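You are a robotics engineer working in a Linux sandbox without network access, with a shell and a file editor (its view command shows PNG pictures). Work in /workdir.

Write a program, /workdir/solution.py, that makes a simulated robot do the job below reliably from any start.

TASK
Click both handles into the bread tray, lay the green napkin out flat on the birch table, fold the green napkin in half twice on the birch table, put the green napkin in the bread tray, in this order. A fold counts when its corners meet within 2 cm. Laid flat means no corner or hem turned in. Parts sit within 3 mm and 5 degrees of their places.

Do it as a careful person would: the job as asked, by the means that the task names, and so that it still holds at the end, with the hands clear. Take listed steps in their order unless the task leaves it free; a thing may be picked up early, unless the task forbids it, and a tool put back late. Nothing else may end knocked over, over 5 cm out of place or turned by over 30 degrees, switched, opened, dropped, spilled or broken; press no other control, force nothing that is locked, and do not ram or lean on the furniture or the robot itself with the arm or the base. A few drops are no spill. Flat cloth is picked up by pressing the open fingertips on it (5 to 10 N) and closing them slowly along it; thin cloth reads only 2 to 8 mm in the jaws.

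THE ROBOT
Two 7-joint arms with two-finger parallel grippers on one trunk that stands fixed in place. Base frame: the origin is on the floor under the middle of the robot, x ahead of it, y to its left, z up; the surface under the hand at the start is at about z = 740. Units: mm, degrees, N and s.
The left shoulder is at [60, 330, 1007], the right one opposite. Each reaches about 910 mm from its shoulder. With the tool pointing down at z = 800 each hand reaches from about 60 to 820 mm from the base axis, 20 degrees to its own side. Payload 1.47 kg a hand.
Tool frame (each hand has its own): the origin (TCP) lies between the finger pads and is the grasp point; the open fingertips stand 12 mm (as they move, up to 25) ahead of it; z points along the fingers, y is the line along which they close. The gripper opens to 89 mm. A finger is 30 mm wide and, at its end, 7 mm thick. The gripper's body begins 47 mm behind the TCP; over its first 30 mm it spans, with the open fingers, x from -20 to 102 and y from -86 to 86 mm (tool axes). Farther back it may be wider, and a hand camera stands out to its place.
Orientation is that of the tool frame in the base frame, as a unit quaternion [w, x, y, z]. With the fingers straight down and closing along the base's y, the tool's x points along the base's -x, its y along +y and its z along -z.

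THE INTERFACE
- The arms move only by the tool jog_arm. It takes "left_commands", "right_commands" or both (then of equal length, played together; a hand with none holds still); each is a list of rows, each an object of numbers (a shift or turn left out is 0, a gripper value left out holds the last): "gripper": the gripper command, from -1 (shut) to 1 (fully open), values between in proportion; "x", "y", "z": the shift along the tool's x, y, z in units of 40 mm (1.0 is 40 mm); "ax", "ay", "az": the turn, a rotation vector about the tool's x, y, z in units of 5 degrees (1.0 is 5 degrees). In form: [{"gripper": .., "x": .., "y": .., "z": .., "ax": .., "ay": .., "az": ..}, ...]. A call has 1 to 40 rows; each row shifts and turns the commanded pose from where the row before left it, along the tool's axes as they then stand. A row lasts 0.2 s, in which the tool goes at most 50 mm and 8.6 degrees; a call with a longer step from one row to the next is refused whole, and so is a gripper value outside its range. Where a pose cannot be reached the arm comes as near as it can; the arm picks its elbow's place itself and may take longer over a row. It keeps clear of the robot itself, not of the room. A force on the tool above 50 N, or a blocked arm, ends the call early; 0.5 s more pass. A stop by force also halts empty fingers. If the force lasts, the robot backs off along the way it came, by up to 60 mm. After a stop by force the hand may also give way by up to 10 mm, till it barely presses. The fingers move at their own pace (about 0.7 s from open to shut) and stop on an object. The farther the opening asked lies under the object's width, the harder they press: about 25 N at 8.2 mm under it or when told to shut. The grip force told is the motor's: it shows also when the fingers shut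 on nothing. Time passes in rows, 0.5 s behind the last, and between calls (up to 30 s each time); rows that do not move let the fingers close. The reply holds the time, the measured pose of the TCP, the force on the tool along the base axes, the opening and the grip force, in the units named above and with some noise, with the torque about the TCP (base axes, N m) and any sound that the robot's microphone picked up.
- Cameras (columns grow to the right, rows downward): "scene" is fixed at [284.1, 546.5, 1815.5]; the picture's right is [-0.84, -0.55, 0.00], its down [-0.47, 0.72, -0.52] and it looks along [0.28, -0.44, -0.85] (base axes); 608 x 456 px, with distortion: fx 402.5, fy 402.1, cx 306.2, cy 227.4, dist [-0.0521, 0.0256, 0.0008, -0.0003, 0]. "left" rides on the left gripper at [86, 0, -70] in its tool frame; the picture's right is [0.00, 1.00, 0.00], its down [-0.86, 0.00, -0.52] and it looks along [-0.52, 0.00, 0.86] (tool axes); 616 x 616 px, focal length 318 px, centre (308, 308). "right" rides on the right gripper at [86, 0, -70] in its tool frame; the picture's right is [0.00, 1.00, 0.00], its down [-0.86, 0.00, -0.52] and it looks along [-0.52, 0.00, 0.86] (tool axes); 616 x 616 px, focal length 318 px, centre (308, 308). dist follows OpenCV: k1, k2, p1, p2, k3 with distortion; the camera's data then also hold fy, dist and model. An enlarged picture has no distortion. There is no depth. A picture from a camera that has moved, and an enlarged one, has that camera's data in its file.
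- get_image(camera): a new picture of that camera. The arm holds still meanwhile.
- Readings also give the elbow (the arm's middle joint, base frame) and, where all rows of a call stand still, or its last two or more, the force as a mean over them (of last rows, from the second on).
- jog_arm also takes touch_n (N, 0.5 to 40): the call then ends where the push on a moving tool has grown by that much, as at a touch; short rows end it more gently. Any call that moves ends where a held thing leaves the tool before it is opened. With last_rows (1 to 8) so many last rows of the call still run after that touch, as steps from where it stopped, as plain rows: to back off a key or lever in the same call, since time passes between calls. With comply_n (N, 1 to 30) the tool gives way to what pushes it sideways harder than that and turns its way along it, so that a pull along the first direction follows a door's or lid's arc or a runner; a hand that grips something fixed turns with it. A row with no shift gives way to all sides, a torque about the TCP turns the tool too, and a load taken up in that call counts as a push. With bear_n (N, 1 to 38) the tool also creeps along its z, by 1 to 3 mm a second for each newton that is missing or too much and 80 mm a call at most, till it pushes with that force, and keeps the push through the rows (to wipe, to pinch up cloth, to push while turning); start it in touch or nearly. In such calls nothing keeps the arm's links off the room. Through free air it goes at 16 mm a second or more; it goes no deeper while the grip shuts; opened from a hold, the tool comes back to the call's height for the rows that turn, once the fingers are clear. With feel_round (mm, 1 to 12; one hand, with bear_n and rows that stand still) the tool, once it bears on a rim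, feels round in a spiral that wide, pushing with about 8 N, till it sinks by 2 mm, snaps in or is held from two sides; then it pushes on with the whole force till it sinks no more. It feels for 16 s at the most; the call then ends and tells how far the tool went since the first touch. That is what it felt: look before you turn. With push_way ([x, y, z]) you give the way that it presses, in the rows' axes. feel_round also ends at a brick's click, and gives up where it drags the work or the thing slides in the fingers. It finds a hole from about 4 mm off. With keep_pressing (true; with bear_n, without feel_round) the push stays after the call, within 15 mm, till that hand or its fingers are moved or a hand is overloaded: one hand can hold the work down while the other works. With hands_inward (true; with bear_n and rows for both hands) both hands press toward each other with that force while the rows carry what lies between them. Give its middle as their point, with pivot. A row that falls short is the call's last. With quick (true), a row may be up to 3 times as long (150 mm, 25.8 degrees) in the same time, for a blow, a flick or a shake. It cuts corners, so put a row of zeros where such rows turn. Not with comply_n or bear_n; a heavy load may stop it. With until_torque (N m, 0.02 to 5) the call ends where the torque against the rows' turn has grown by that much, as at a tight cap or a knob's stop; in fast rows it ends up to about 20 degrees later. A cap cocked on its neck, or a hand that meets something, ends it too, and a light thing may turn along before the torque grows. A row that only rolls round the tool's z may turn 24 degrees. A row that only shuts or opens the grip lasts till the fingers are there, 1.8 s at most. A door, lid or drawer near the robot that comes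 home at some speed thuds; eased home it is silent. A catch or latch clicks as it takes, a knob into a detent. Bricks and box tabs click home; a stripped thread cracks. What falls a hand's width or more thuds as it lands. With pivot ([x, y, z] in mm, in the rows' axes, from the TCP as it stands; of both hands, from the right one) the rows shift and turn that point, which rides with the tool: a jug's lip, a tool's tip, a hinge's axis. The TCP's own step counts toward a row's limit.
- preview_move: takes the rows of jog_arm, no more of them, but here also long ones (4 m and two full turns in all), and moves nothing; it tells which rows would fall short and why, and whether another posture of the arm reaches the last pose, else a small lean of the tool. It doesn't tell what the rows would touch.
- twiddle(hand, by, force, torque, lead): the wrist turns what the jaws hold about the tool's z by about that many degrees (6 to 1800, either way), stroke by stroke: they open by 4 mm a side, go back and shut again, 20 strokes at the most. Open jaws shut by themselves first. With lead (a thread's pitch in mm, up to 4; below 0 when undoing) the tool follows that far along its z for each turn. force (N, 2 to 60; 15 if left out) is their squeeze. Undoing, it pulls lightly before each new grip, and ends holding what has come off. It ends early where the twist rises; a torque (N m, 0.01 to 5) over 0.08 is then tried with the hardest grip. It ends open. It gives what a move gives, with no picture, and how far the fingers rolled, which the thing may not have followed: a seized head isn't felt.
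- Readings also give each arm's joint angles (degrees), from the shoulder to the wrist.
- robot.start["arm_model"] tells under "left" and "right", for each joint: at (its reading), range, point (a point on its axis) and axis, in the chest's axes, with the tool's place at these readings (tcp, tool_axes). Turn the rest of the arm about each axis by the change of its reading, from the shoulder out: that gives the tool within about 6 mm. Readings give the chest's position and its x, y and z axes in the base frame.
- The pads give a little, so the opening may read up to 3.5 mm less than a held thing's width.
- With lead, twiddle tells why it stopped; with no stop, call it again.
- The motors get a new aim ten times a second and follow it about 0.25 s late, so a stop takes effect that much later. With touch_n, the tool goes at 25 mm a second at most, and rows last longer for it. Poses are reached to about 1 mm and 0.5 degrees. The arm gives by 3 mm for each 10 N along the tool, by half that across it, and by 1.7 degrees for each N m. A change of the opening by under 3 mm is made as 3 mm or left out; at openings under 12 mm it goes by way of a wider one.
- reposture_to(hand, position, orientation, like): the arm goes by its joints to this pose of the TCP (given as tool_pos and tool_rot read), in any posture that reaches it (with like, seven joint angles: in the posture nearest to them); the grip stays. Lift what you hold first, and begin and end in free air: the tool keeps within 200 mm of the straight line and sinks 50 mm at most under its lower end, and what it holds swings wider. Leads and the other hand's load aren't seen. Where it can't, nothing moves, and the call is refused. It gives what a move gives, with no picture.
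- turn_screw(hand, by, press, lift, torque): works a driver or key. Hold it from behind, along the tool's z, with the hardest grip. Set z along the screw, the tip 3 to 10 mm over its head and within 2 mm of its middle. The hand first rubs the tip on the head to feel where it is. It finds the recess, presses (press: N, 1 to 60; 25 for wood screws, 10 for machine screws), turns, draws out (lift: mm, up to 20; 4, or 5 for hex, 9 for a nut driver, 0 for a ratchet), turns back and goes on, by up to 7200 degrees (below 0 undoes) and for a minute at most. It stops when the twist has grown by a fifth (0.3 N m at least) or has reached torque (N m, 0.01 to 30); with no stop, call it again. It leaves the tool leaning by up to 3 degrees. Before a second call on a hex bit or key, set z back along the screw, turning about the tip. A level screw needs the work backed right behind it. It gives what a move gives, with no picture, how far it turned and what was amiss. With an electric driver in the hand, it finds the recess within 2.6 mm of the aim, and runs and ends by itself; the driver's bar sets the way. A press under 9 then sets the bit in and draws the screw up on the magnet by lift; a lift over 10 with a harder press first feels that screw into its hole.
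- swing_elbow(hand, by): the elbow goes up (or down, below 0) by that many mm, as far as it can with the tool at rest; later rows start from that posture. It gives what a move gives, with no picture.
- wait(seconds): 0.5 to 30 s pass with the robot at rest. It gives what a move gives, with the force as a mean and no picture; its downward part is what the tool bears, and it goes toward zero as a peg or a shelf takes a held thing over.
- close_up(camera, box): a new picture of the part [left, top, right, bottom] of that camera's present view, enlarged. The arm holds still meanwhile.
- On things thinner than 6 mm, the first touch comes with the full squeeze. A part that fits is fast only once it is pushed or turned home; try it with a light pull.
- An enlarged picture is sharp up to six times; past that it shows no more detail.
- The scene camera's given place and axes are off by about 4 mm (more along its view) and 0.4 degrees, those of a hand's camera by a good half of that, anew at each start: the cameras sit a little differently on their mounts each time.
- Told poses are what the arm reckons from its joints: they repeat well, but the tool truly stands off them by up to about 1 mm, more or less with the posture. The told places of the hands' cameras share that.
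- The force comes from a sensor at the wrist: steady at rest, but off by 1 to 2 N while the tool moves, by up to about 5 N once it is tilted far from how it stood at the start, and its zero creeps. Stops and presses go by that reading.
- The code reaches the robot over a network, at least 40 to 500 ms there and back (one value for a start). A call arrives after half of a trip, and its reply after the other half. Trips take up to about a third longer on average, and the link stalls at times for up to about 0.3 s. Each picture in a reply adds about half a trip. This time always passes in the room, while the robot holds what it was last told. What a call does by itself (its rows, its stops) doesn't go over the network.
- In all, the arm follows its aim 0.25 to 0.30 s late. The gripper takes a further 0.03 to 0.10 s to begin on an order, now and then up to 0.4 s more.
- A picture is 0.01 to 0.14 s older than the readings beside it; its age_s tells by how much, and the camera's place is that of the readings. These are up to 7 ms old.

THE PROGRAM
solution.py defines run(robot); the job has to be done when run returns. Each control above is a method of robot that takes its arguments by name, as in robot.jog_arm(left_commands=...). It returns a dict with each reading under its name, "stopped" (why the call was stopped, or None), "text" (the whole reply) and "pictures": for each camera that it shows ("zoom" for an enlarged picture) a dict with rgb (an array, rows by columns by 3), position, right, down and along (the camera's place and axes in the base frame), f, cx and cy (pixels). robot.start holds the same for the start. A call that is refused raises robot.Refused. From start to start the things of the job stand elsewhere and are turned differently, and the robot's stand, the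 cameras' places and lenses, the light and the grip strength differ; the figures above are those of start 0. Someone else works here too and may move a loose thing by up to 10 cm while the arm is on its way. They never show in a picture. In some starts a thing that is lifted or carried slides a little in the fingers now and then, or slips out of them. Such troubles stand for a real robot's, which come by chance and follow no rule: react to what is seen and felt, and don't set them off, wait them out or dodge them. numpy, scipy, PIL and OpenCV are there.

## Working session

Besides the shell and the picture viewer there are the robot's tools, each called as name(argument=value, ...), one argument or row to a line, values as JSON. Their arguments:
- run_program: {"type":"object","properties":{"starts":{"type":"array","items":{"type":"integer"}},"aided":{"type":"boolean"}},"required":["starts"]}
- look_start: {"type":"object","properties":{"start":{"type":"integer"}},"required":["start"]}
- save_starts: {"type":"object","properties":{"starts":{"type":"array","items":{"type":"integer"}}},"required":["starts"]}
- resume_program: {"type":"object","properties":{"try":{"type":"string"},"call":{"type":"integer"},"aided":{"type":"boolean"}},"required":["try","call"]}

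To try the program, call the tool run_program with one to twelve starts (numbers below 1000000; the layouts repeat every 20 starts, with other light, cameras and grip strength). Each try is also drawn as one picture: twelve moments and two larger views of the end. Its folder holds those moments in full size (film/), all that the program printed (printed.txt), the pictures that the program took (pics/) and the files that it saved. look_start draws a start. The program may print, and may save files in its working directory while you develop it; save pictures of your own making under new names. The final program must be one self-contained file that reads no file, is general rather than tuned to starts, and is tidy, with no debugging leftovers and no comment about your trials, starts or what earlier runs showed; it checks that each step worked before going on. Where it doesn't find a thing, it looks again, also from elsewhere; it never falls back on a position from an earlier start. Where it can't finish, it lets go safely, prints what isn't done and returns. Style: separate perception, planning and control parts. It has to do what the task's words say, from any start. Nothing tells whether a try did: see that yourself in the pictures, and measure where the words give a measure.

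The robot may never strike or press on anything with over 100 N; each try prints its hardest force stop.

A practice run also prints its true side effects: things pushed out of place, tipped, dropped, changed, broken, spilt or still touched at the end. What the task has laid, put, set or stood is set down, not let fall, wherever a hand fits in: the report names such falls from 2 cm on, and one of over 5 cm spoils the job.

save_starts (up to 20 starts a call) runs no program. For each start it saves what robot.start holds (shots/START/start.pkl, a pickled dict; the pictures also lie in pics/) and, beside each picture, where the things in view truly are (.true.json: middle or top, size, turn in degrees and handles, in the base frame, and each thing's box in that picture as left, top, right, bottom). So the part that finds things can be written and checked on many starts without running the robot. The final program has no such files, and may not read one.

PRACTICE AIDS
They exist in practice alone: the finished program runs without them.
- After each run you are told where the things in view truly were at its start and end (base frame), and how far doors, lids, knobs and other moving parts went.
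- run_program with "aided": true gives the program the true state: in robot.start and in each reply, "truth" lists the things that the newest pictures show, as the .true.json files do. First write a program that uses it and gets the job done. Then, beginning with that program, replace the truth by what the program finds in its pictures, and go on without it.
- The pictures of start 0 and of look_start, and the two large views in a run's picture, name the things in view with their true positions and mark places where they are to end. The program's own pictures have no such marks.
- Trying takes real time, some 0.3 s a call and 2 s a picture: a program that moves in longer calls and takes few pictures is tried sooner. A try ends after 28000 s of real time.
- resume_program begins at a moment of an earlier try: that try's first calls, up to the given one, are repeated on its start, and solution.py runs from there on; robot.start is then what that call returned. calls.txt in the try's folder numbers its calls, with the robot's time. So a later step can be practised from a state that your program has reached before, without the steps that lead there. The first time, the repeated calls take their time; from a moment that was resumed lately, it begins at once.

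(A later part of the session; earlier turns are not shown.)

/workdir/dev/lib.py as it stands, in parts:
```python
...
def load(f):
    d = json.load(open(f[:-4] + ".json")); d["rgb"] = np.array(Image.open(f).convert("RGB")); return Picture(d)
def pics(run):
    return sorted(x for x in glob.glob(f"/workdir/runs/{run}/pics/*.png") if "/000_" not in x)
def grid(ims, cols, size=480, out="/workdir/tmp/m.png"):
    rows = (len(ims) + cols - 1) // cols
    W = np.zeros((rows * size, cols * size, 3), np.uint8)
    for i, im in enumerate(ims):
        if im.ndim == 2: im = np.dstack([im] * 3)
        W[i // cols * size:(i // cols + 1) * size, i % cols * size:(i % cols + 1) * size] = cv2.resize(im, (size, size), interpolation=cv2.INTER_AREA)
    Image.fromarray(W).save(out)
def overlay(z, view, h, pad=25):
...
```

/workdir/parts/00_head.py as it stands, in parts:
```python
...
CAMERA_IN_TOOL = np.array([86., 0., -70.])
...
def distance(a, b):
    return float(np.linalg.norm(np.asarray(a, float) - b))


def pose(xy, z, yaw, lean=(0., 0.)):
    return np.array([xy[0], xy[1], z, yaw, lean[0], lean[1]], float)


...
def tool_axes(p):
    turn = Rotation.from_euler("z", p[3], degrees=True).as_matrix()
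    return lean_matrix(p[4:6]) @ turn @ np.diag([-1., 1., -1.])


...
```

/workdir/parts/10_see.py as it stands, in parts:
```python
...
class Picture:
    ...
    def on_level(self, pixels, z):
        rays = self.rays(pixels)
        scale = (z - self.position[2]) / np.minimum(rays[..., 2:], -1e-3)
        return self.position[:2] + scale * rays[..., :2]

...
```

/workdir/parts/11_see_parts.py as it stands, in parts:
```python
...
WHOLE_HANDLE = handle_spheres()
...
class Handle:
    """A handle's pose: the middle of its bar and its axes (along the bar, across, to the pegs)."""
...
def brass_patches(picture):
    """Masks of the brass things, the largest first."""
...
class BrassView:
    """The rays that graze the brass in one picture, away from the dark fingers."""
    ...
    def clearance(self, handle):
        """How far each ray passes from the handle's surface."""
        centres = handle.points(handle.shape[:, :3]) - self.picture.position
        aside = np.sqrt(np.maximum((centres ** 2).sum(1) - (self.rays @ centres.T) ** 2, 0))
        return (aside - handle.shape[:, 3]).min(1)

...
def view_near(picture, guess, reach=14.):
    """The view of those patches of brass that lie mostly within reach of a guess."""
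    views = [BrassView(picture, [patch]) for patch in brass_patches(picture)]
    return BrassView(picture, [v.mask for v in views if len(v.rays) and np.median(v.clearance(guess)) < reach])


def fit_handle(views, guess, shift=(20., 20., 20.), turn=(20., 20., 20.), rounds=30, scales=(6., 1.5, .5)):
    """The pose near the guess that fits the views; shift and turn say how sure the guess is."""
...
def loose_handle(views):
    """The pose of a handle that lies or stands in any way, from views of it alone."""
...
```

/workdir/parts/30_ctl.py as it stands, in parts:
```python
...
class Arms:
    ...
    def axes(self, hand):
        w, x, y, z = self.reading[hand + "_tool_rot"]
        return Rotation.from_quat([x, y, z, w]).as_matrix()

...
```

run_program(
  starts=[0,1,2,3,7,9,10,12,13,14,15,16],
  aided=true,
)

```text
start 0: the program ran to its end; ended at 81 s after 40 calls; force stops 0; side effects: none; picture: runs/021_start0/film.png
truly, at the start (base frame, mm): bread tray middle [411.0, -391.0, 756.0], turned -92.0 degrees; brass handle middle [626.0, -457.0, 779.0], turned 175.0 degrees; brass handle middle [636.0, -337.0, 779.0], turned 175.0 degrees; green napkin middle [487.0, 274.0, 763.0], its own corners [[402.0, 223.0, 741.0], [449.0, 339.0, 741.0], [429.0, 309.0, 795.0], [592.0, 179.0, 741.0]], 22% lying open; bread tray top [411.0, -391.0, 748.0], turned -92.0 degrees; handle block middle [631.0, -397.0, 753.0], turned -95.0 degrees
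truly, at the end (base frame, mm): bread tray middle [411.0, -391.0, 756.0], turned -92.0 degrees; brass handle middle [626.0, -457.0, 779.0], turned 175.0 degrees; brass handle middle [636.0, -337.0, 779.0], turned 175.0 degrees; green napkin middle [487.0, 274.0, 763.0], its own corners [[402.0, 223.0, 741.0], [449.0, 339.0, 741.0], [429.0, 309.0, 795.0], [592.0, 179.0, 741.0]], 22% lying open; bread tray top [411.0, -391.0, 748.0], turned -92.0 degrees; handle block middle [631.0, -397.0, 753.0], turned -95.0 degrees
Traceback (most recent call last):
  File "solution.py", line 947, in run
    _run(robot)
    ~~~~^^^^^^^
  File "solution.py", line 885, in run
    job.run()
    ~~~~~~~^^
  File "solution.py", line 664, in run
    raise Trouble("the handles are not both clicked into the tray")
<run_path>.Trouble: the handles are not both clicked into the tray

real 134 s;

start 1: the program ran to its end; ended at 74 s after 44 calls; force stops 0; side effects: none; picture: runs/021_start1/film.png
truly, at the start (base frame, mm): bread tray middle [364.0, -325.0, 756.0], turned -89.0 degrees; brass handle middle [565.0, -394.0, 779.0], turned 179.0 degrees; brass handle middle [568.0, -274.0, 779.0], turned 179.0 degrees; green napkin middle [505.0, 382.0, 761.0], its own corners [[407.0, 346.0, 741.0], [475.0, 445.0, 744.0], [465.0, 454.0, 743.0], [597.0, 286.0, 741.0]], 24% lying open; birch table top [596.0, -280.0, 740.0], turned -90.0 degrees; bread tray top [364.0, -325.0, 748.0], turned -89.0 degrees; handle block middle [566.0, -334.0, 753.0], turned -91.0 degrees
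truly, at the end (base frame, mm): bread tray middle [365.0, -325.0, 756.0], turned -89.0 degrees; brass handle middle [368.0, -454.0, 785.0], turned -89.0 degrees; brass handle middle [362.0, -197.0, 785.0], turned -88.0 degrees; green napkin middle [505.0, 382.0, 761.0], its own corners [[407.0, 346.0, 741.0], [475.0, 445.0, 744.0], [465.0, 454.0, 743.0], [597.0, 286.0, 741.0]], 24% lying open; birch table top [596.0, -280.0, 740.0], turned -90.0 degrees; bread tray top [365.0, -325.0, 748.0], turned -89.0 degrees; handle block middle [566.0, -334.0, 753.0], turned -91.0 degrees
real 130 s; ! clicks 2

start 2: the program ran to its end; ended at 101 s after 58 calls; force stops 0; side effects: none; picture: runs/021_start2/film.png
truly, at the start (base frame, mm): bread tray middle [408.0, -388.0, 756.0], turned -95.0 degrees; brass handle middle [631.0, -459.0, 779.0], turned -175.0 degrees; brass handle middle [620.0, -339.0, 779.0], turned -175.0 degrees; green napkin middle [501.0, 321.0, 761.0], its own corners [[408.0, 286.0, 741.0], [465.0, 387.0, 741.0], [472.0, 339.0, 752.0], [552.0, 218.0, 741.0]], 21% lying open; birch table top [646.0, -330.0, 740.0], turned -90.0 degrees; bread tray top [408.0, -388.0, 748.0], turned -95.0 degrees
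truly, at the end (base frame, mm): bread tray middle [409.0, -388.0, 756.0], turned -95.0 degrees; brass handle middle [399.0, -516.0, 785.0], turned -95.0 degrees; brass handle middle [420.0, -260.0, 785.0], turned -94.0 degrees; green napkin middle [501.0, 321.0, 761.0], its own corners [[408.0, 286.0, 741.0], [465.0, 387.0, 741.0], [472.0, 339.0, 752.0], [552.0, 218.0, 741.0]], 21% lying open; birch table top [646.0, -330.0, 740.0], turned -90.0 degrees; bread tray top [409.0, -388.0, 748.0], turned -95.0 degrees; handle block middle [626.0, -399.0, 753.0], turned -85.0 degrees
real 180 s; ! clicks 2

start 3: the program ran to its end; ended at 95 s after 65 calls; force stops 0; side effects: none; picture: runs/021_start3/film.png
truly, at the start (base frame, mm): bread tray middle [419.0, -475.0, 756.0], turned -86.0 degrees; brass handle middle [643.0, -544.0, 779.0], turned -173.0 degrees; brass handle middle [630.0, -425.0, 779.0], turned -173.0 degrees; green napkin middle [584.0, 226.0, 761.0], its own corners [[503.0, 154.0, 741.0], [540.0, 271.0, 742.0], [533.0, 302.0, 764.0], [720.0, 163.0, 741.0]], 23% lying open; birch table top [646.0, -430.0, 740.0], turned -90.0 degrees; bread tray top [419.0, -475.0, 748.0], turned -86.0 degrees
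truly, at the end (base frame, mm): bread tray middle [420.0, -475.0, 756.0], turned -86.0 degrees; brass handle middle [429.0, -603.0, 785.0], turned -86.0 degrees; brass handle middle [412.0, -347.0, 785.0], turned -86.0 degrees; green napkin middle [584.0, 226.0, 761.0], its own corners [[503.0, 154.0, 741.0], [540.0, 271.0, 742.0], [533.0, 302.0, 764.0], [720.0, 163.0, 741.0]], 23% lying open; birch table top [646.0, -430.0, 740.0], turned -90.0 degrees; bread tray top [420.0, -475.0, 748.0], turned -86.0 degrees; handle block middle [637.0, -484.0, 753.0], turned -83.0 degrees
real 181 s; ! clicks 2

start 7: the program ran to its end; ended at 71 s after 44 calls; force stops 0; side effects: none; picture: runs/021_start7/film.png
truly, at the start (base frame, mm): bread tray middle [359.0, -350.0, 756.0], turned -84.0 degrees; brass handle middle [586.0, -410.0, 779.0], turned -167.0 degrees; brass handle middle [559.0, -293.0, 779.0], turned -167.0 degrees; green napkin middle [513.0, 373.0, 761.0], its own corners [[432.0, 320.0, 741.0], [472.0, 429.0, 742.0], [465.0, 409.0, 775.0], [659.0, 320.0, 744.0]], 22% lying open; birch table top [596.0, -280.0, 740.0], turned -90.0 degrees; bread tray top [359.0, -350.0, 748.0], turned -84.0 degrees; handle block middle [573.0, -351.0, 753.0], turned -77.0 degrees
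truly, at the end (base frame, mm): bread tray middle [360.0, -350.0, 756.0], turned -84.0 degrees; brass handle middle [374.0, -478.0, 785.0], turned -84.0 degrees; brass handle middle [346.0, -222.0, 785.0], turned -83.0 degrees; green napkin middle [513.0, 373.0, 761.0], its own corners [[432.0, 320.0, 741.0], [472.0, 429.0, 742.0], [465.0, 409.0, 775.0], [659.0, 320.0, 744.0]], 22% lying open; birch table top [596.0, -280.0, 740.0], turned -90.0 degrees; bread tray top [360.0, -350.0, 748.0], turned -84.0 degrees; handle block middle [573.0, -351.0, 753.0], turned -77.0 degrees
real 128 s; ! clicks 2

start 9: the program ran to its end; ended at 133 s after 90 calls; force stops 0; side effects: none; picture: runs/021_start9/film.png
truly, at the start (base frame, mm): bread tray middle [356.0, -317.0, 756.0], turned -96.0 degrees; brass handle middle [582.0, -409.0, 779.0], turned -175.0 degrees; brass handle middle [571.0, -289.0, 779.0], turned -175.0 degrees; green napkin middle [470.0, 330.0, 760.0], its own corners [[381.0, 290.0, 741.0], [422.0, 406.0, 741.0], [448.0, 357.0, 774.0], [529.0, 254.0, 741.0]], 23% lying open; birch table top [596.0, -280.0, 740.0], turned -90.0 degrees; bread tray top [356.0, -317.0, 748.0], turned -96.0 degrees; handle block middle [576.0, -349.0, 753.0], turned -85.0 degrees
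truly, at the end (base frame, mm): bread tray middle [358.0, -317.0, 756.0], turned -96.0 degrees; brass handle middle [344.0, -444.0, 785.0], turned -97.0 degrees; brass handle middle [371.0, -189.0, 785.0], turned -96.0 degrees; green napkin middle [470.0, 330.0, 760.0], its own corners [[381.0, 290.0, 741.0], [422.0, 406.0, 741.0], [448.0, 357.0, 774.0], [529.0, 254.0, 741.0]], 23% lying open; birch table top [596.0, -280.0, 740.0], turned -90.0 degrees; bread tray top [358.0, -317.0, 748.0], turned -96.0 degrees; handle block middle [576.0, -349.0, 753.0], turned -85.0 degrees
real 258 s; ! clicks 2

start 10: the program ran to its end; ended at 87 s after 65 calls; force stops 0; side effects: bread handle0 is still touched; picture: runs/021_start10/film.png
truly, at the start (base frame, mm): bread tray middle [424.0, -365.0, 756.0], turned -86.0 degrees; brass handle middle [641.0, -438.0, 779.0], turned -174.0 degrees; brass handle middle [629.0, -319.0, 779.0], turned -174.0 degrees; green napkin middle [582.0, 310.0, 760.0], its own corners [[475.0, 271.0, 741.0], [555.0, 379.0, 743.0], [578.0, 362.0, 757.0], [695.0, 193.0, 741.0]], 27% lying open; birch table top [646.0, -330.0, 740.0], turned -90.0 degrees; bread tray top [424.0, -365.0, 748.0], turned -86.0 degrees; handle block middle [635.0, -379.0, 753.0], turned -84.0 degrees
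truly, at the end (base frame, mm): bread tray middle [425.0, -365.0, 756.0], turned -86.0 degrees; brass handle middle [434.0, -493.0, 826.0], turned -87.0 degrees; brass handle middle [629.0, -319.0, 779.0], turned -174.0 degrees; green napkin middle [582.0, 310.0, 760.0], its own corners [[475.0, 271.0, 741.0], [555.0, 379.0, 743.0], [578.0, 362.0, 757.0], [695.0, 193.0, 741.0]], 27% lying open; birch table top [646.0, -330.0, 740.0], turned -90.0 degrees; bread tray top [425.0, -365.0, 748.0], turned -86.0 degrees; handle block middle [635.0, -379.0, 753.0], turned -84.0 degrees
  ~~~~^^^^^^^
  File "solution.py", line 885, in run
    job.run()
    ~~~~~~~^^
  File "solution.py", line 660, in run
    if self.fetch() and self.insert(self.open_ends[0]):
                        ~~~~~~~~~~~^^^^^^^^^^^^^^^^^^^
  File "solution.py", line 734, in insert
    raise Trouble("a handle does not go into the tray's holes")
<run_path>.Trouble: a handle does not go into the tray's holes

real 177 s;

start 12: the program ran to its end; ended at 208 s after 112 calls; force stops 0; side effects: none; picture: runs/021_start12/film.png
truly, at the start (base frame, mm): bread tray middle [379.0, -484.0, 756.0], turned -84.0 degrees; brass handle middle [583.0, -563.0, 779.0], turned -179.0 degrees; brass handle middle [581.0, -443.0, 779.0], turned -179.0 degrees; green napkin middle [462.0, 168.0, 761.0], its own corners [[370.0, 119.0, 741.0], [414.0, 233.0, 741.0], [447.0, 192.0, 771.0], [514.0, 76.0, 741.0]], 21% lying open; birch table top [596.0, -430.0, 740.0], turned -90.0 degrees; bread tray top [379.0, -484.0, 748.0], turned -84.0 degrees; handle block middle [582.0, -503.0, 753.0], turned -89.0 degrees
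truly, at the end (base frame, mm): bread tray middle [379.0, -484.0, 756.0], turned -84.0 degrees; brass handle middle [392.0, -612.0, 785.0], turned -84.0 degrees; brass handle middle [366.0, -356.0, 785.0], turned 95.0 degrees; green napkin middle [462.0, 168.0, 761.0], its own corners [[370.0, 119.0, 741.0], [414.0, 233.0, 741.0], [447.0, 192.0, 771.0], [514.0, 76.0, 741.0]], 21% lying open; birch table top [596.0, -430.0, 740.0], turned -90.0 degrees; bread tray top [379.0, -484.0, 748.0], turned -84.0 degrees; handle block middle [581.0, -502.0, 753.0], turned -89.0 degrees
real 344 s; ! clicks 2

start 13: the program ran to its end; ended at 111 s after 72 calls; force stops 0; side effects: none; picture: runs/021_start13/film.png
truly, at the start (base frame, mm): bread tray middle [417.0, -434.0, 756.0], turned -87.0 degrees; brass handle middle [632.0, -511.0, 779.0], turned 174.0 degrees; brass handle middle [644.0, -391.0, 779.0], turned 174.0 degrees; green napkin middle [544.0, 309.0, 759.0], its own corners [[456.0, 253.0, 741.0], [494.0, 356.0, 741.0], [505.0, 339.0, 771.0], [714.0, 282.0, 741.0]], 27% lying open; bread tray top [417.0, -434.0, 748.0], turned -87.0 degrees
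truly, at the end (base frame, mm): bread tray middle [419.0, -434.0, 756.0], turned -87.0 degrees; brass handle middle [426.0, -562.0, 785.0], turned -87.0 degrees; brass handle middle [412.0, -306.0, 785.0], turned -87.0 degrees; green napkin middle [544.0, 309.0, 759.0], its own corners [[456.0, 253.0, 741.0], [494.0, 356.0, 741.0], [505.0, 339.0, 771.0], [714.0, 282.0, 741.0]], 27% lying open; birch table top [646.0, -380.0, 740.0], turned -90.0 degrees; bread tray top [419.0, -434.0, 748.0], turned -87.0 degrees; handle block middle [637.0, -450.0, 753.0], turned -96.0 degrees
real 209 s; ! clicks 2

start 14: the program ran to its end; ended at 106 s after 65 calls; force stops 0; side effects: none; picture: runs/021_start14/film.png
truly, at the start (base frame, mm): bread tray middle [388.0, -451.0, 756.0], turned -92.0 degrees; brass handle middle [576.0, -509.0, 779.0], turned 172.0 degrees; brass handle middle [592.0, -390.0, 779.0], turned 172.0 degrees; green napkin middle [507.0, 203.0, 761.0], its own corners [[405.0, 138.0, 741.0], [476.0, 267.0, 742.0], [487.0, 270.0, 783.0], [585.0, 99.0, 741.0]], 27% lying open; birch table top [596.0, -380.0, 740.0], turned -90.0 degrees; bread tray top [388.0, -451.0, 748.0], turned -92.0 degrees; handle block middle [584.0, -450.0, 753.0], turned -98.0 degrees
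truly, at the end (base frame, mm): bread tray middle [390.0, -451.0, 756.0], turned -92.0 degrees; brass handle middle [385.0, -580.0, 785.0], turned -92.0 degrees; brass handle middle [395.0, -323.0, 785.0], turned -92.0 degrees; green napkin middle [507.0, 203.0, 761.0], its own corners [[405.0, 138.0, 741.0], [476.0, 267.0, 742.0], [487.0, 270.0, 783.0], [585.0, 99.0, 741.0]], 27% lying open; birch table top [596.0, -380.0, 740.0], turned -90.0 degrees; bread tray top [390.0, -451.0, 748.0], turned -92.0 degrees; handle block middle [584.0, -450.0, 753.0], turned -98.0 degrees
real 198 s; ! clicks 2

start 15: the program ran to its end; ended at 91 s after 65 calls; force stops 0; side effects: none; picture: runs/021_start15/film.png
truly, at the start (base frame, mm): bread tray middle [423.0, -367.0, 756.0], turned -95.0 degrees; brass handle middle [616.0, -445.0, 779.0], turned -180.0 degrees; brass handle middle [616.0, -325.0, 779.0], turned -180.0 degrees; green napkin middle [587.0, 259.0, 761.0], its own corners [[494.0, 196.0, 745.0], [552.0, 322.0, 742.0], [536.0, 308.0, 752.0], [733.0, 166.0, 741.0]], 23% lying open; birch table top [646.0, -330.0, 740.0], turned -90.0 degrees; bread tray top [423.0, -367.0, 748.0], turned -95.0 degrees; handle block middle [616.0, -385.0, 753.0], turned -90.0 degrees
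truly, at the end (base frame, mm): bread tray middle [425.0, -367.0, 756.0], turned -95.0 degrees; brass handle middle [414.0, -495.0, 785.0], turned -94.0 degrees; brass handle middle [435.0, -239.0, 785.0], turned -95.0 degrees; green napkin middle [587.0, 259.0, 761.0], its own corners [[494.0, 196.0, 745.0], [552.0, 322.0, 742.0], [536.0, 308.0, 752.0], [733.0, 166.0, 741.0]], 23% lying open; birch table top [646.0, -330.0, 740.0], turned -90.0 degrees; bread tray top [425.0, -367.0, 748.0], turned -95.0 degrees; handle block middle [616.0, -385.0, 753.0], turned -90.0 degrees
real 175 s; ! clicks 2

start 16: the program ran to its end; ended at 92 s after 65 calls; force stops 0; side effects: none; picture: runs/021_start16/film.png
truly, at the start (base frame, mm): bread tray middle [377.0, -364.0, 756.0], turned -84.0 degrees; brass handle middle [576.0, -464.0, 779.0], turned 170.0 degrees; brass handle middle [597.0, -346.0, 779.0], turned 170.0 degrees; green napkin middle [498.0, 325.0, 761.0], its own corners [[417.0, 272.0, 741.0], [454.0, 394.0, 741.0], [461.0, 354.0, 778.0], [589.0, 234.0, 741.0]], 21% lying open; birch table top [596.0, -330.0, 740.0], turned -90.0 degrees; bread tray top [377.0, -364.0, 748.0], turned -84.0 degrees
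truly, at the end (base frame, mm): bread tray middle [377.0, -364.0, 756.0], turned -84.0 degrees; brass handle middle [391.0, -492.0, 785.0], turned -84.0 degrees; brass handle middle [364.0, -236.0, 785.0], turned -84.0 degrees; green napkin middle [498.0, 325.0, 761.0], its own corners [[417.0, 272.0, 741.0], [454.0, 394.0, 741.0], [461.0, 354.0, 778.0], [589.0, 234.0, 741.0]], 21% lying open; birch table top [596.0, -330.0, 740.0], turned -90.0 degrees; bread tray top [377.0, -364.0, 748.0], turned -84.0 degrees; handle block middle [586.0, -405.0, 753.0], turned -100.0 degrees
real 176 s; ! clicks 2
```

```bash
cd /workdir && grep -v "^    #" runs/021_start0/log.txt | head -3; for s in 10 9 12; do echo "== $s"; grep -v "^    #" runs/021_start$s/log.txt | cut -c1-170 | head -24; done; grep -h -B3 "^seat" runs/021_start10/log.txt | cut -c1-150 | head -12
```

```text
standing [ 617.8 -458.7  824.7] 2.1294344382393176
standing [ 618.1 -459.9  824.5] 2.042656073200669
standing [ 618.7 -455.6  822.9] 2.1736832059956495
== 10
standing [ 638.3 -437.3  806.7] 0.11206256492225297
held [-0.5  3.4  0.6] 2.27693154641939 0.2856760834946299 socket (array([ 433. , -496. ,  772.4]), array([1. , 0.1]))
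seat [ 433.3 -492.6  813.9  183.4    0.7   -2.2] [-0.  -0.2 16.4 -0.   0.1  0.4]
held [-0.6  3.3  0.9] 2.827764307270289 0.2682645528559096 socket (array([ 432.8, -496.1,  772.5]), array([1. , 0.1]))
seat [ 433.2 -492.7  814.2  183.2    1.5   -2.7] [-0.  -0.5 16.3 -0.3 -0.1 -0. ]
held [-0.5  3.2  0.6] 3.2425665662487937 0.29069991269964374 socket (array([ 432.9, -495.9,  772.4]), array([1. , 0.1]))
seat [ 434.4 -492.7  813.8  183.2    1.6   -3. ] [-0.5 -0.1 16.3 -0.3 -0.1  0.3]
held [-0.5  3.2  1.1] 4.243822803804363 0.30797871242286673 socket (array([ 433.1, -496.2,  772.2]), array([1. , 0.1]))
seat [ 432.1 -492.9  814.   183.8    2.    -4. ] [-0.3 -0.4 13.5 -0.   0.1  0. ]
held [-0.9  3.1  0.8] 3.4767530747095763 0.27883809565360296 socket (array([ 433.1, -495.9,  772.5]), array([1. , 0.1]))
seat [ 433.8 -491.5  814.2  183.2    2.    -3. ] [ 0.3  0.3 16.  -0.1  0.1  0.1]
held [-0.8  2.9  0.4] 4.362444962981613 0.30582334640836945 socket (array([ 433.2, -495.9,  772.3]), array([1. , 0.1]))
seat [ 433.8 -494.1  813.6  184.     2.4   -3.6] [-1.  -0.6 14.8 -0.   0.   0.2]
held [-0.4  2.8  1.6] 5.070923576188708 0.30042895491231536 socket (array([ 433.9, -496. ,  772.3]), array([1. , 0.1]))
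seat [ 436.4 -493.1  814.7  183.8    3.6   -3.7] [ 0.7 -0.1 15.6 -0.4 -0.1  0. ]
held [-0.4  3.3  0.9] 5.59926351061849 0.305137783650596 socket (array([ 433.6, -495.9,  772.4]), array([1. , 0.1]))
seat [ 431.4 -492.6  814.1  183.4    3.9   -3.7] [-0.1  0.2 16.1 -0.  -0.1  0.2]
Traceback (most recent call last):
  File "solution.py", line 947, in run
    _run(robot)
    ~~~~^^^^^^^
  File "solution.py", line 885, in run
    job.run()
    ~~~~~~~^^
== 9
standing [ 575.5 -412.8  820.9] 2.0598022893586996
standing [ 579.7 -406.7  802.2] 0.12270515215917036
held [-1.   3.3  5.2] 2.1733043594716333 0.15416585210550568 socket (array([ 340.8, -446.7,  766.9]), array([ 1. , -0.1]))
seat [ 342.1 -443.4  813.   173.1    0.6   -1.9] [ 1.   0.2 17.3 -0.   0.  -0.1]
held [-1.5  3.1  5.3] 2.6777694778605983 0.16355233116218598 socket (array([ 340.6, -446.6,  766.9]), array([ 1. , -0.1]))
seat [ 342.4 -443.5  813.1  173.7    0.7   -2.3] [-1.  -0.1 14.2  0.1  0.2  0.2]
held [-1.5  2.7  5.3] 1.7915818745660068 0.1516526535920952 socket (array([ 341.3, -446.5,  766.9]), array([ 1. , -0.1]))
seat [ 344.2 -443.8  813.1  174.3    0.7   -2. ] [ 0.8  0.3 16.9  0.1  0.1  0.1]
held [-1.7  2.8  5.6] 2.2128391207941793 0.16576996890760323 socket (array([ 341.2, -446.4,  766.9]), array([ 1. , -0.1]))
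seat [ 341.9 -443.5  813.4  174.2    1.1   -2.1] [ 0.2 -0.1  3.1  0.3  0.2 -0.1]
standing [ 568.6 -287.2  801.8] 0.12451818029000876
held [-1.3  3.1  5.7] 3.403478791898572 0.14470441174760112 socket (array([ 368.8, -191. ,  767.4]), array([ 1. , -0.1]))
seat [ 370.3 -187.8  813.9  174.4    0.1   -3.2] [-0.2 -0.1 14.3 -0.  -0.1  0.1]
held [-1.2  2.5  5.3] 2.95165086743856 0.14077252819610855 socket (array([ 368.7, -190.8,  767.6]), array([ 1. , -0.1]))
seat [ 370.1 -188.2  813.7  174.4    0.6   -2.7] [-0.  -0.  15.2 -0.1  0.1  0.1]
held [-1.1  2.8  5.2] 2.707939736862493 0.1510942281434382 socket (array([ 369.4, -190.8,  767.4]), array([ 1. , -0.1]))
seat [ 371.9 -187.9  813.5  173.9    1.    -2.5] [ 0.4 -0.2 16.7  0.   0.  -0. ]
held [-1.1  3.3  5.8] 2.549610832106923 0.14563518304717657 socket (array([ 369.3, -190.7,  767.3]), array([ 1. , -0.1]))
seat [ 369.4 -187.4  814.   173.6    1.8   -1.9] [-0.1  0.4  2.4  0.2  0.2 -0.2]
! clicks 2
== 12
standing [ 584.3 -560.8  803.9] 0.1175788945932543
held [-1.1 -1.5  5.3] 2.391794755481211 0.12605487312642782 socket (array([ 389.3, -610.6,  769.7]), array([1. , 0.1]))
seat [ 390.3 -612.   816.   186.     2.6   -0.6] [-0.  -0.  15.2  0.1  0.1 -0.2]
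held [-1.4 -1.5  4. ] 0.28745233767254896 0.21454542226043785 socket (array([ 389.6, -610.7,  769.5]), array([1. , 0.1]))
seat [ 391.1 -612.   814.5  185.9   -0.1   -0.7] [-0.3  0.   3.4  0.1  0.  -0.1]
standing [ 581.8 -441.2  802.6] 0.12477640289127699
loose [ 372.8 -340.4  774. ] [ 0.1 -1.  -0. ] 0.24324447899820412
loose [ 360.5 -286.2  741.8] [ 0.1 -1.   0. ] 0.16845102088731356
loose [ 439.3 -107.5  742.4] [-0.  1.  0.] 0.15529106275489318
offered [ 480.2 -131.3  963.9] [ 475.3 -130.3  958.9] 3.987362731657623 0.509338980209618
held [-0.2 -2.1  2.3] 3.7206274095272316 0.1535934198495513 socket (array([ 363.2, -355.1,  769.7]), array([1. , 0.1]))
seat [ 363.6 -357.3  812.9  186.8    0.3    3.5] [-0.1  0.2 17.   0.2  0.  -0.3]
held [-1.1 -1.5  2.6] 3.7608521037933276 0.13250303701008379 socket (array([ 363.3, -355.3,  769.7]), array([1. , 0.1]))
seat [ 364.6 -356.8  813.3  185.7    0.4    3.8] [-0.7  0.1  2.9 -0.3  0.  -0. ]
! clicks 2
    #13 t=23.6 jog_arm  | r [433.2, -493.6, 840.1, 183.4, 0.8, -2.4] F[0.2, -0.4, -0.7] g7.2/28
    #14 t=24.7 jog_arm  | r [433.8, -492.8, 839.8, 183.4, 0.8, -2.4] F[0.1, -0.1, -0.6] g7.2/29
    #15 t=26.5 jog_arm {'touch_n': 4} | r [433.3, -492.8, 830.3, 183.4, 0.9, -1.8] F[-0.1, 0.1, -0.2] g7.2/28 stopped in row 5 (right hand): the force
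seat [ 433.3 -492.6  813.9  183.4    0.7   -2.2] [-0.  -0.2 16.4 -0.   0.1  0.4]
--
    #20 t=31.8 jog_arm  | r [433.3, -492.5, 839.7, 183.3, 1.4, -2.5] F[0.2, -0.1, -0.5] g7.2/28
    #21 t=33.0 jog_arm  | r [433.3, -492.4, 840.2, 183.0, 1.3, -2.8] F[-0.1, 0.5, -0.5] g7.2/28
    #22 t=34.8 jog_arm {'touch_n': 4} | r [433.2, -493.2, 830.5, 183.0, 1.3, -2.7] F[-0.6, -0.1, 0.9] g7.2/28 stopped in row 5 (right hand): the force
seat [ 433.2 -492.7  814.2  183.2    1.5   -2.7] [-0.  -0.5 16.3 -0.3 -0.1 -0. ]
--
    #27 t=40.2 jog_arm  | r [434.6, -492.6, 839.9, 183.4, 1.4, -3.2] F[0.4, -0.4, -0.7] g7.2/28
    #28 t=41.4 jog_arm  | r [434.5, -492.7, 839.7, 182.9, 1.7, -2.7] F[0.0, 0.0, -0.9] g7.2/28
```

View /workdir/runs/021_start12/film.png

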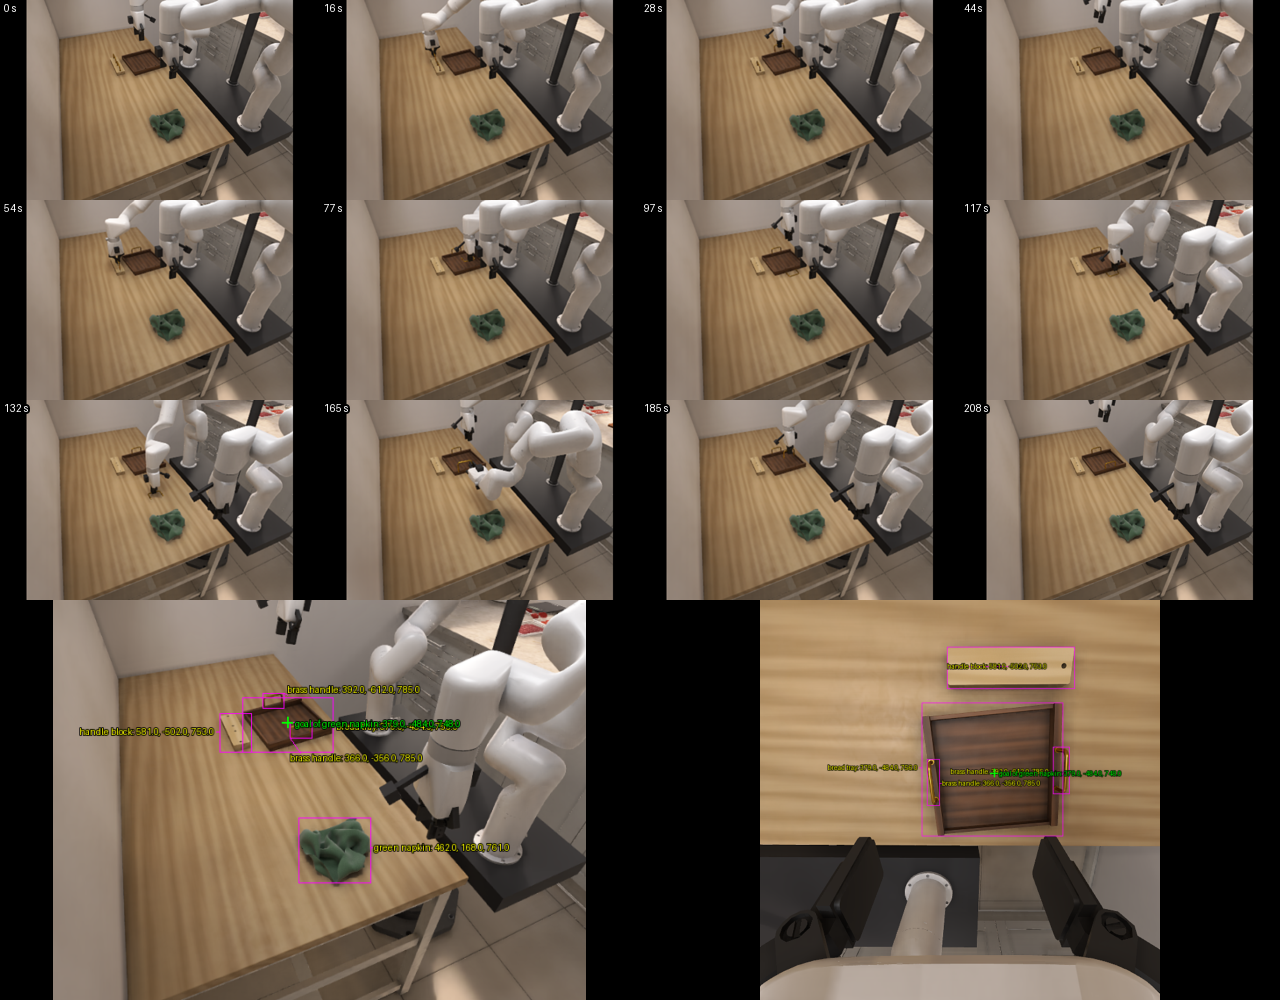

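```bash
cd /workdir && cat > dev/t6.py <<'E'
exec(open('dev/lib.py').read())
np.set_printoptions(precision=2,suppress=True,linewidth=200)
def spheres(bend,r,collar,thick,rc,tip,rp,ch):
    S=[]
    for side in (-1,1):
        leg=side*40
        S+=[(side*b,0,0,r) for b in np.linspace(0,40-bend,20)]
        S+=[(leg-side*bend*(1-math.sin(a)),0,bend*(1-math.cos(a)),r) for a in np.linspace(0,math.pi/2,16)]
        S+=[(leg,0,p,r) for p in np.linspace(bend,collar-3,18)]
        S+=[(leg,0,p,rp) for p in np.linspace(collar,tip-ch-3,12)]
        for a in np.linspace(0,2*math.pi,36,endpoint=False):
            S+=[(leg+(R-.6)*math.cos(a),(R-.6)*math.sin(a),p,.6) for R,p in ((rc,collar-.6),(rc,collar-thick+.6),(rc,collar-thick/2),(rp,tip-ch-.4),(rp,tip-ch-1.5),(rp-ch*.6,tip-.6))]
    return np.array(S)
f=pics('021_start12'); print([os.path.basename(x) for x in f])
V=[]
for x in f:
    if 'left' in x:
        p=load(x); P=[q for q in brass_patches(p) if q.sum()>300]
        P.sort(key=lambda q:distance(p.on_level(np.argwhere(q)[:,::-1],745).mean(0),[440,-90])); V.append(BrassView(p,P[:1]))
h=loose_handle(V); print(h.bar,h.miss)
q0=np.array([12,4,41,2.6,6.2,61,4,1.])
def mk(x): return Handle(h.bar+x[:3],h.axes@Rotation.from_rotvec(x[3:6],degrees=True).as_matrix(),spheres(*x[6:14]))
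res=least_squares(lambda x:np.r_[np.concatenate([v.clearance(mk(x)) for v in V]),.1*(x[6:]-q0)],np.r_[np.zeros(6),q0],loss='soft_l1',f_scale=.3)
print(res.x)
ims=[overlay(v.picture,v,mk(res.x),8) for v in V]
z=load([x for x in pics('021_start10') if 'zoom' in x][0]); A=tool_axes(pose([0,0],0,184)); 
g=Handle(z.position-A@CAMERA_IN_TOOL,A,WHOLE_HANDLE); v=view_near(z,g); hh=fit_handle([v],g,(12,5,8),(10,8,.6)); ims.append(overlay(z,v,hh))
grid(ims,3,660)
E
python3 dev/t6.py
```

```text
['003_right.png', '005_right.png', '014_right.png', '015_zoom.png', '023_right.png', '024_zoom.png', '038_right.png', '040_right.png', '051_right.png', '053_right.png', '055_right.png', '071_left.png', '076_right.png', '079_right.png', '081_right.png', '096_left.png', '098_left.png', '107_right.png', '118_right.png', '119_zoom.png', '125_right.png', '126_zoom.png', '139_right.png']
[ 468.88 -110.1   997.46] 5.011670980733191
[ 1.77 -0.83 -1.66 -6.38  1.22 -3.02 11.66  3.02 41.    2.6   6.2  62.96  1.4   0.08]Traceback (most recent call last):
  File "/workdir/dev/t6.py", line 25, in <module>
    ims=[overlay(v.picture,v,mk(res.x),8) for v in V]
         ~~~~~~~^^^^^^^^^^^^^^^^^^^^^^^^^
  File "<string>", line 22, in overlay
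cv2.error: OpenCV(4.12.0) /io/opencv/modules/imgproc/src/drawing.cpp:1912: error: (-215:Assertion failed) radius >= 0 && thickness <= MAX_THICKNESS && 0 <= shift && shift <= XY_SHIFT in function 'circle'
```

View /workdir/tmp/m.png

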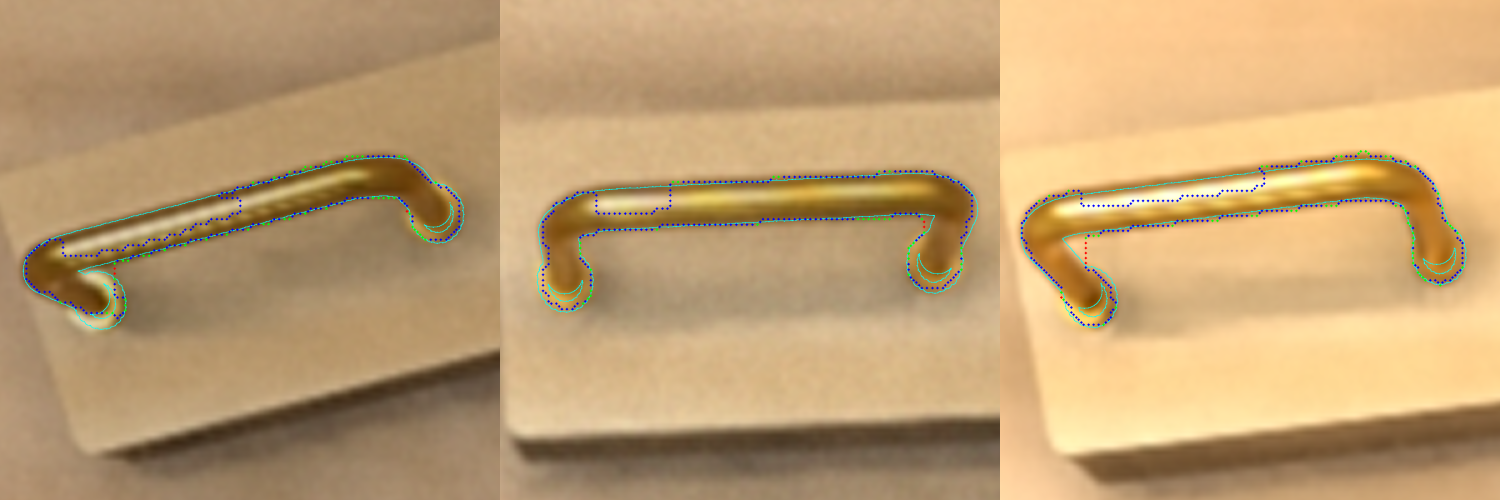

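```bash
cd /workdir && sed -i "s/if 'left' in x:/if '09' in os.path.basename(x)[:2]:/" dev/t6.py && python3 dev/t6.py | tail -2
```

```text
[ 439.32 -107.51  742.35] 0.15529106275489318
[-0.02 -0.    0.1  -0.21 -0.   -0.02 12.47  3.77 41.36  4.55  5.66 59.86  3.8   2.14]
```

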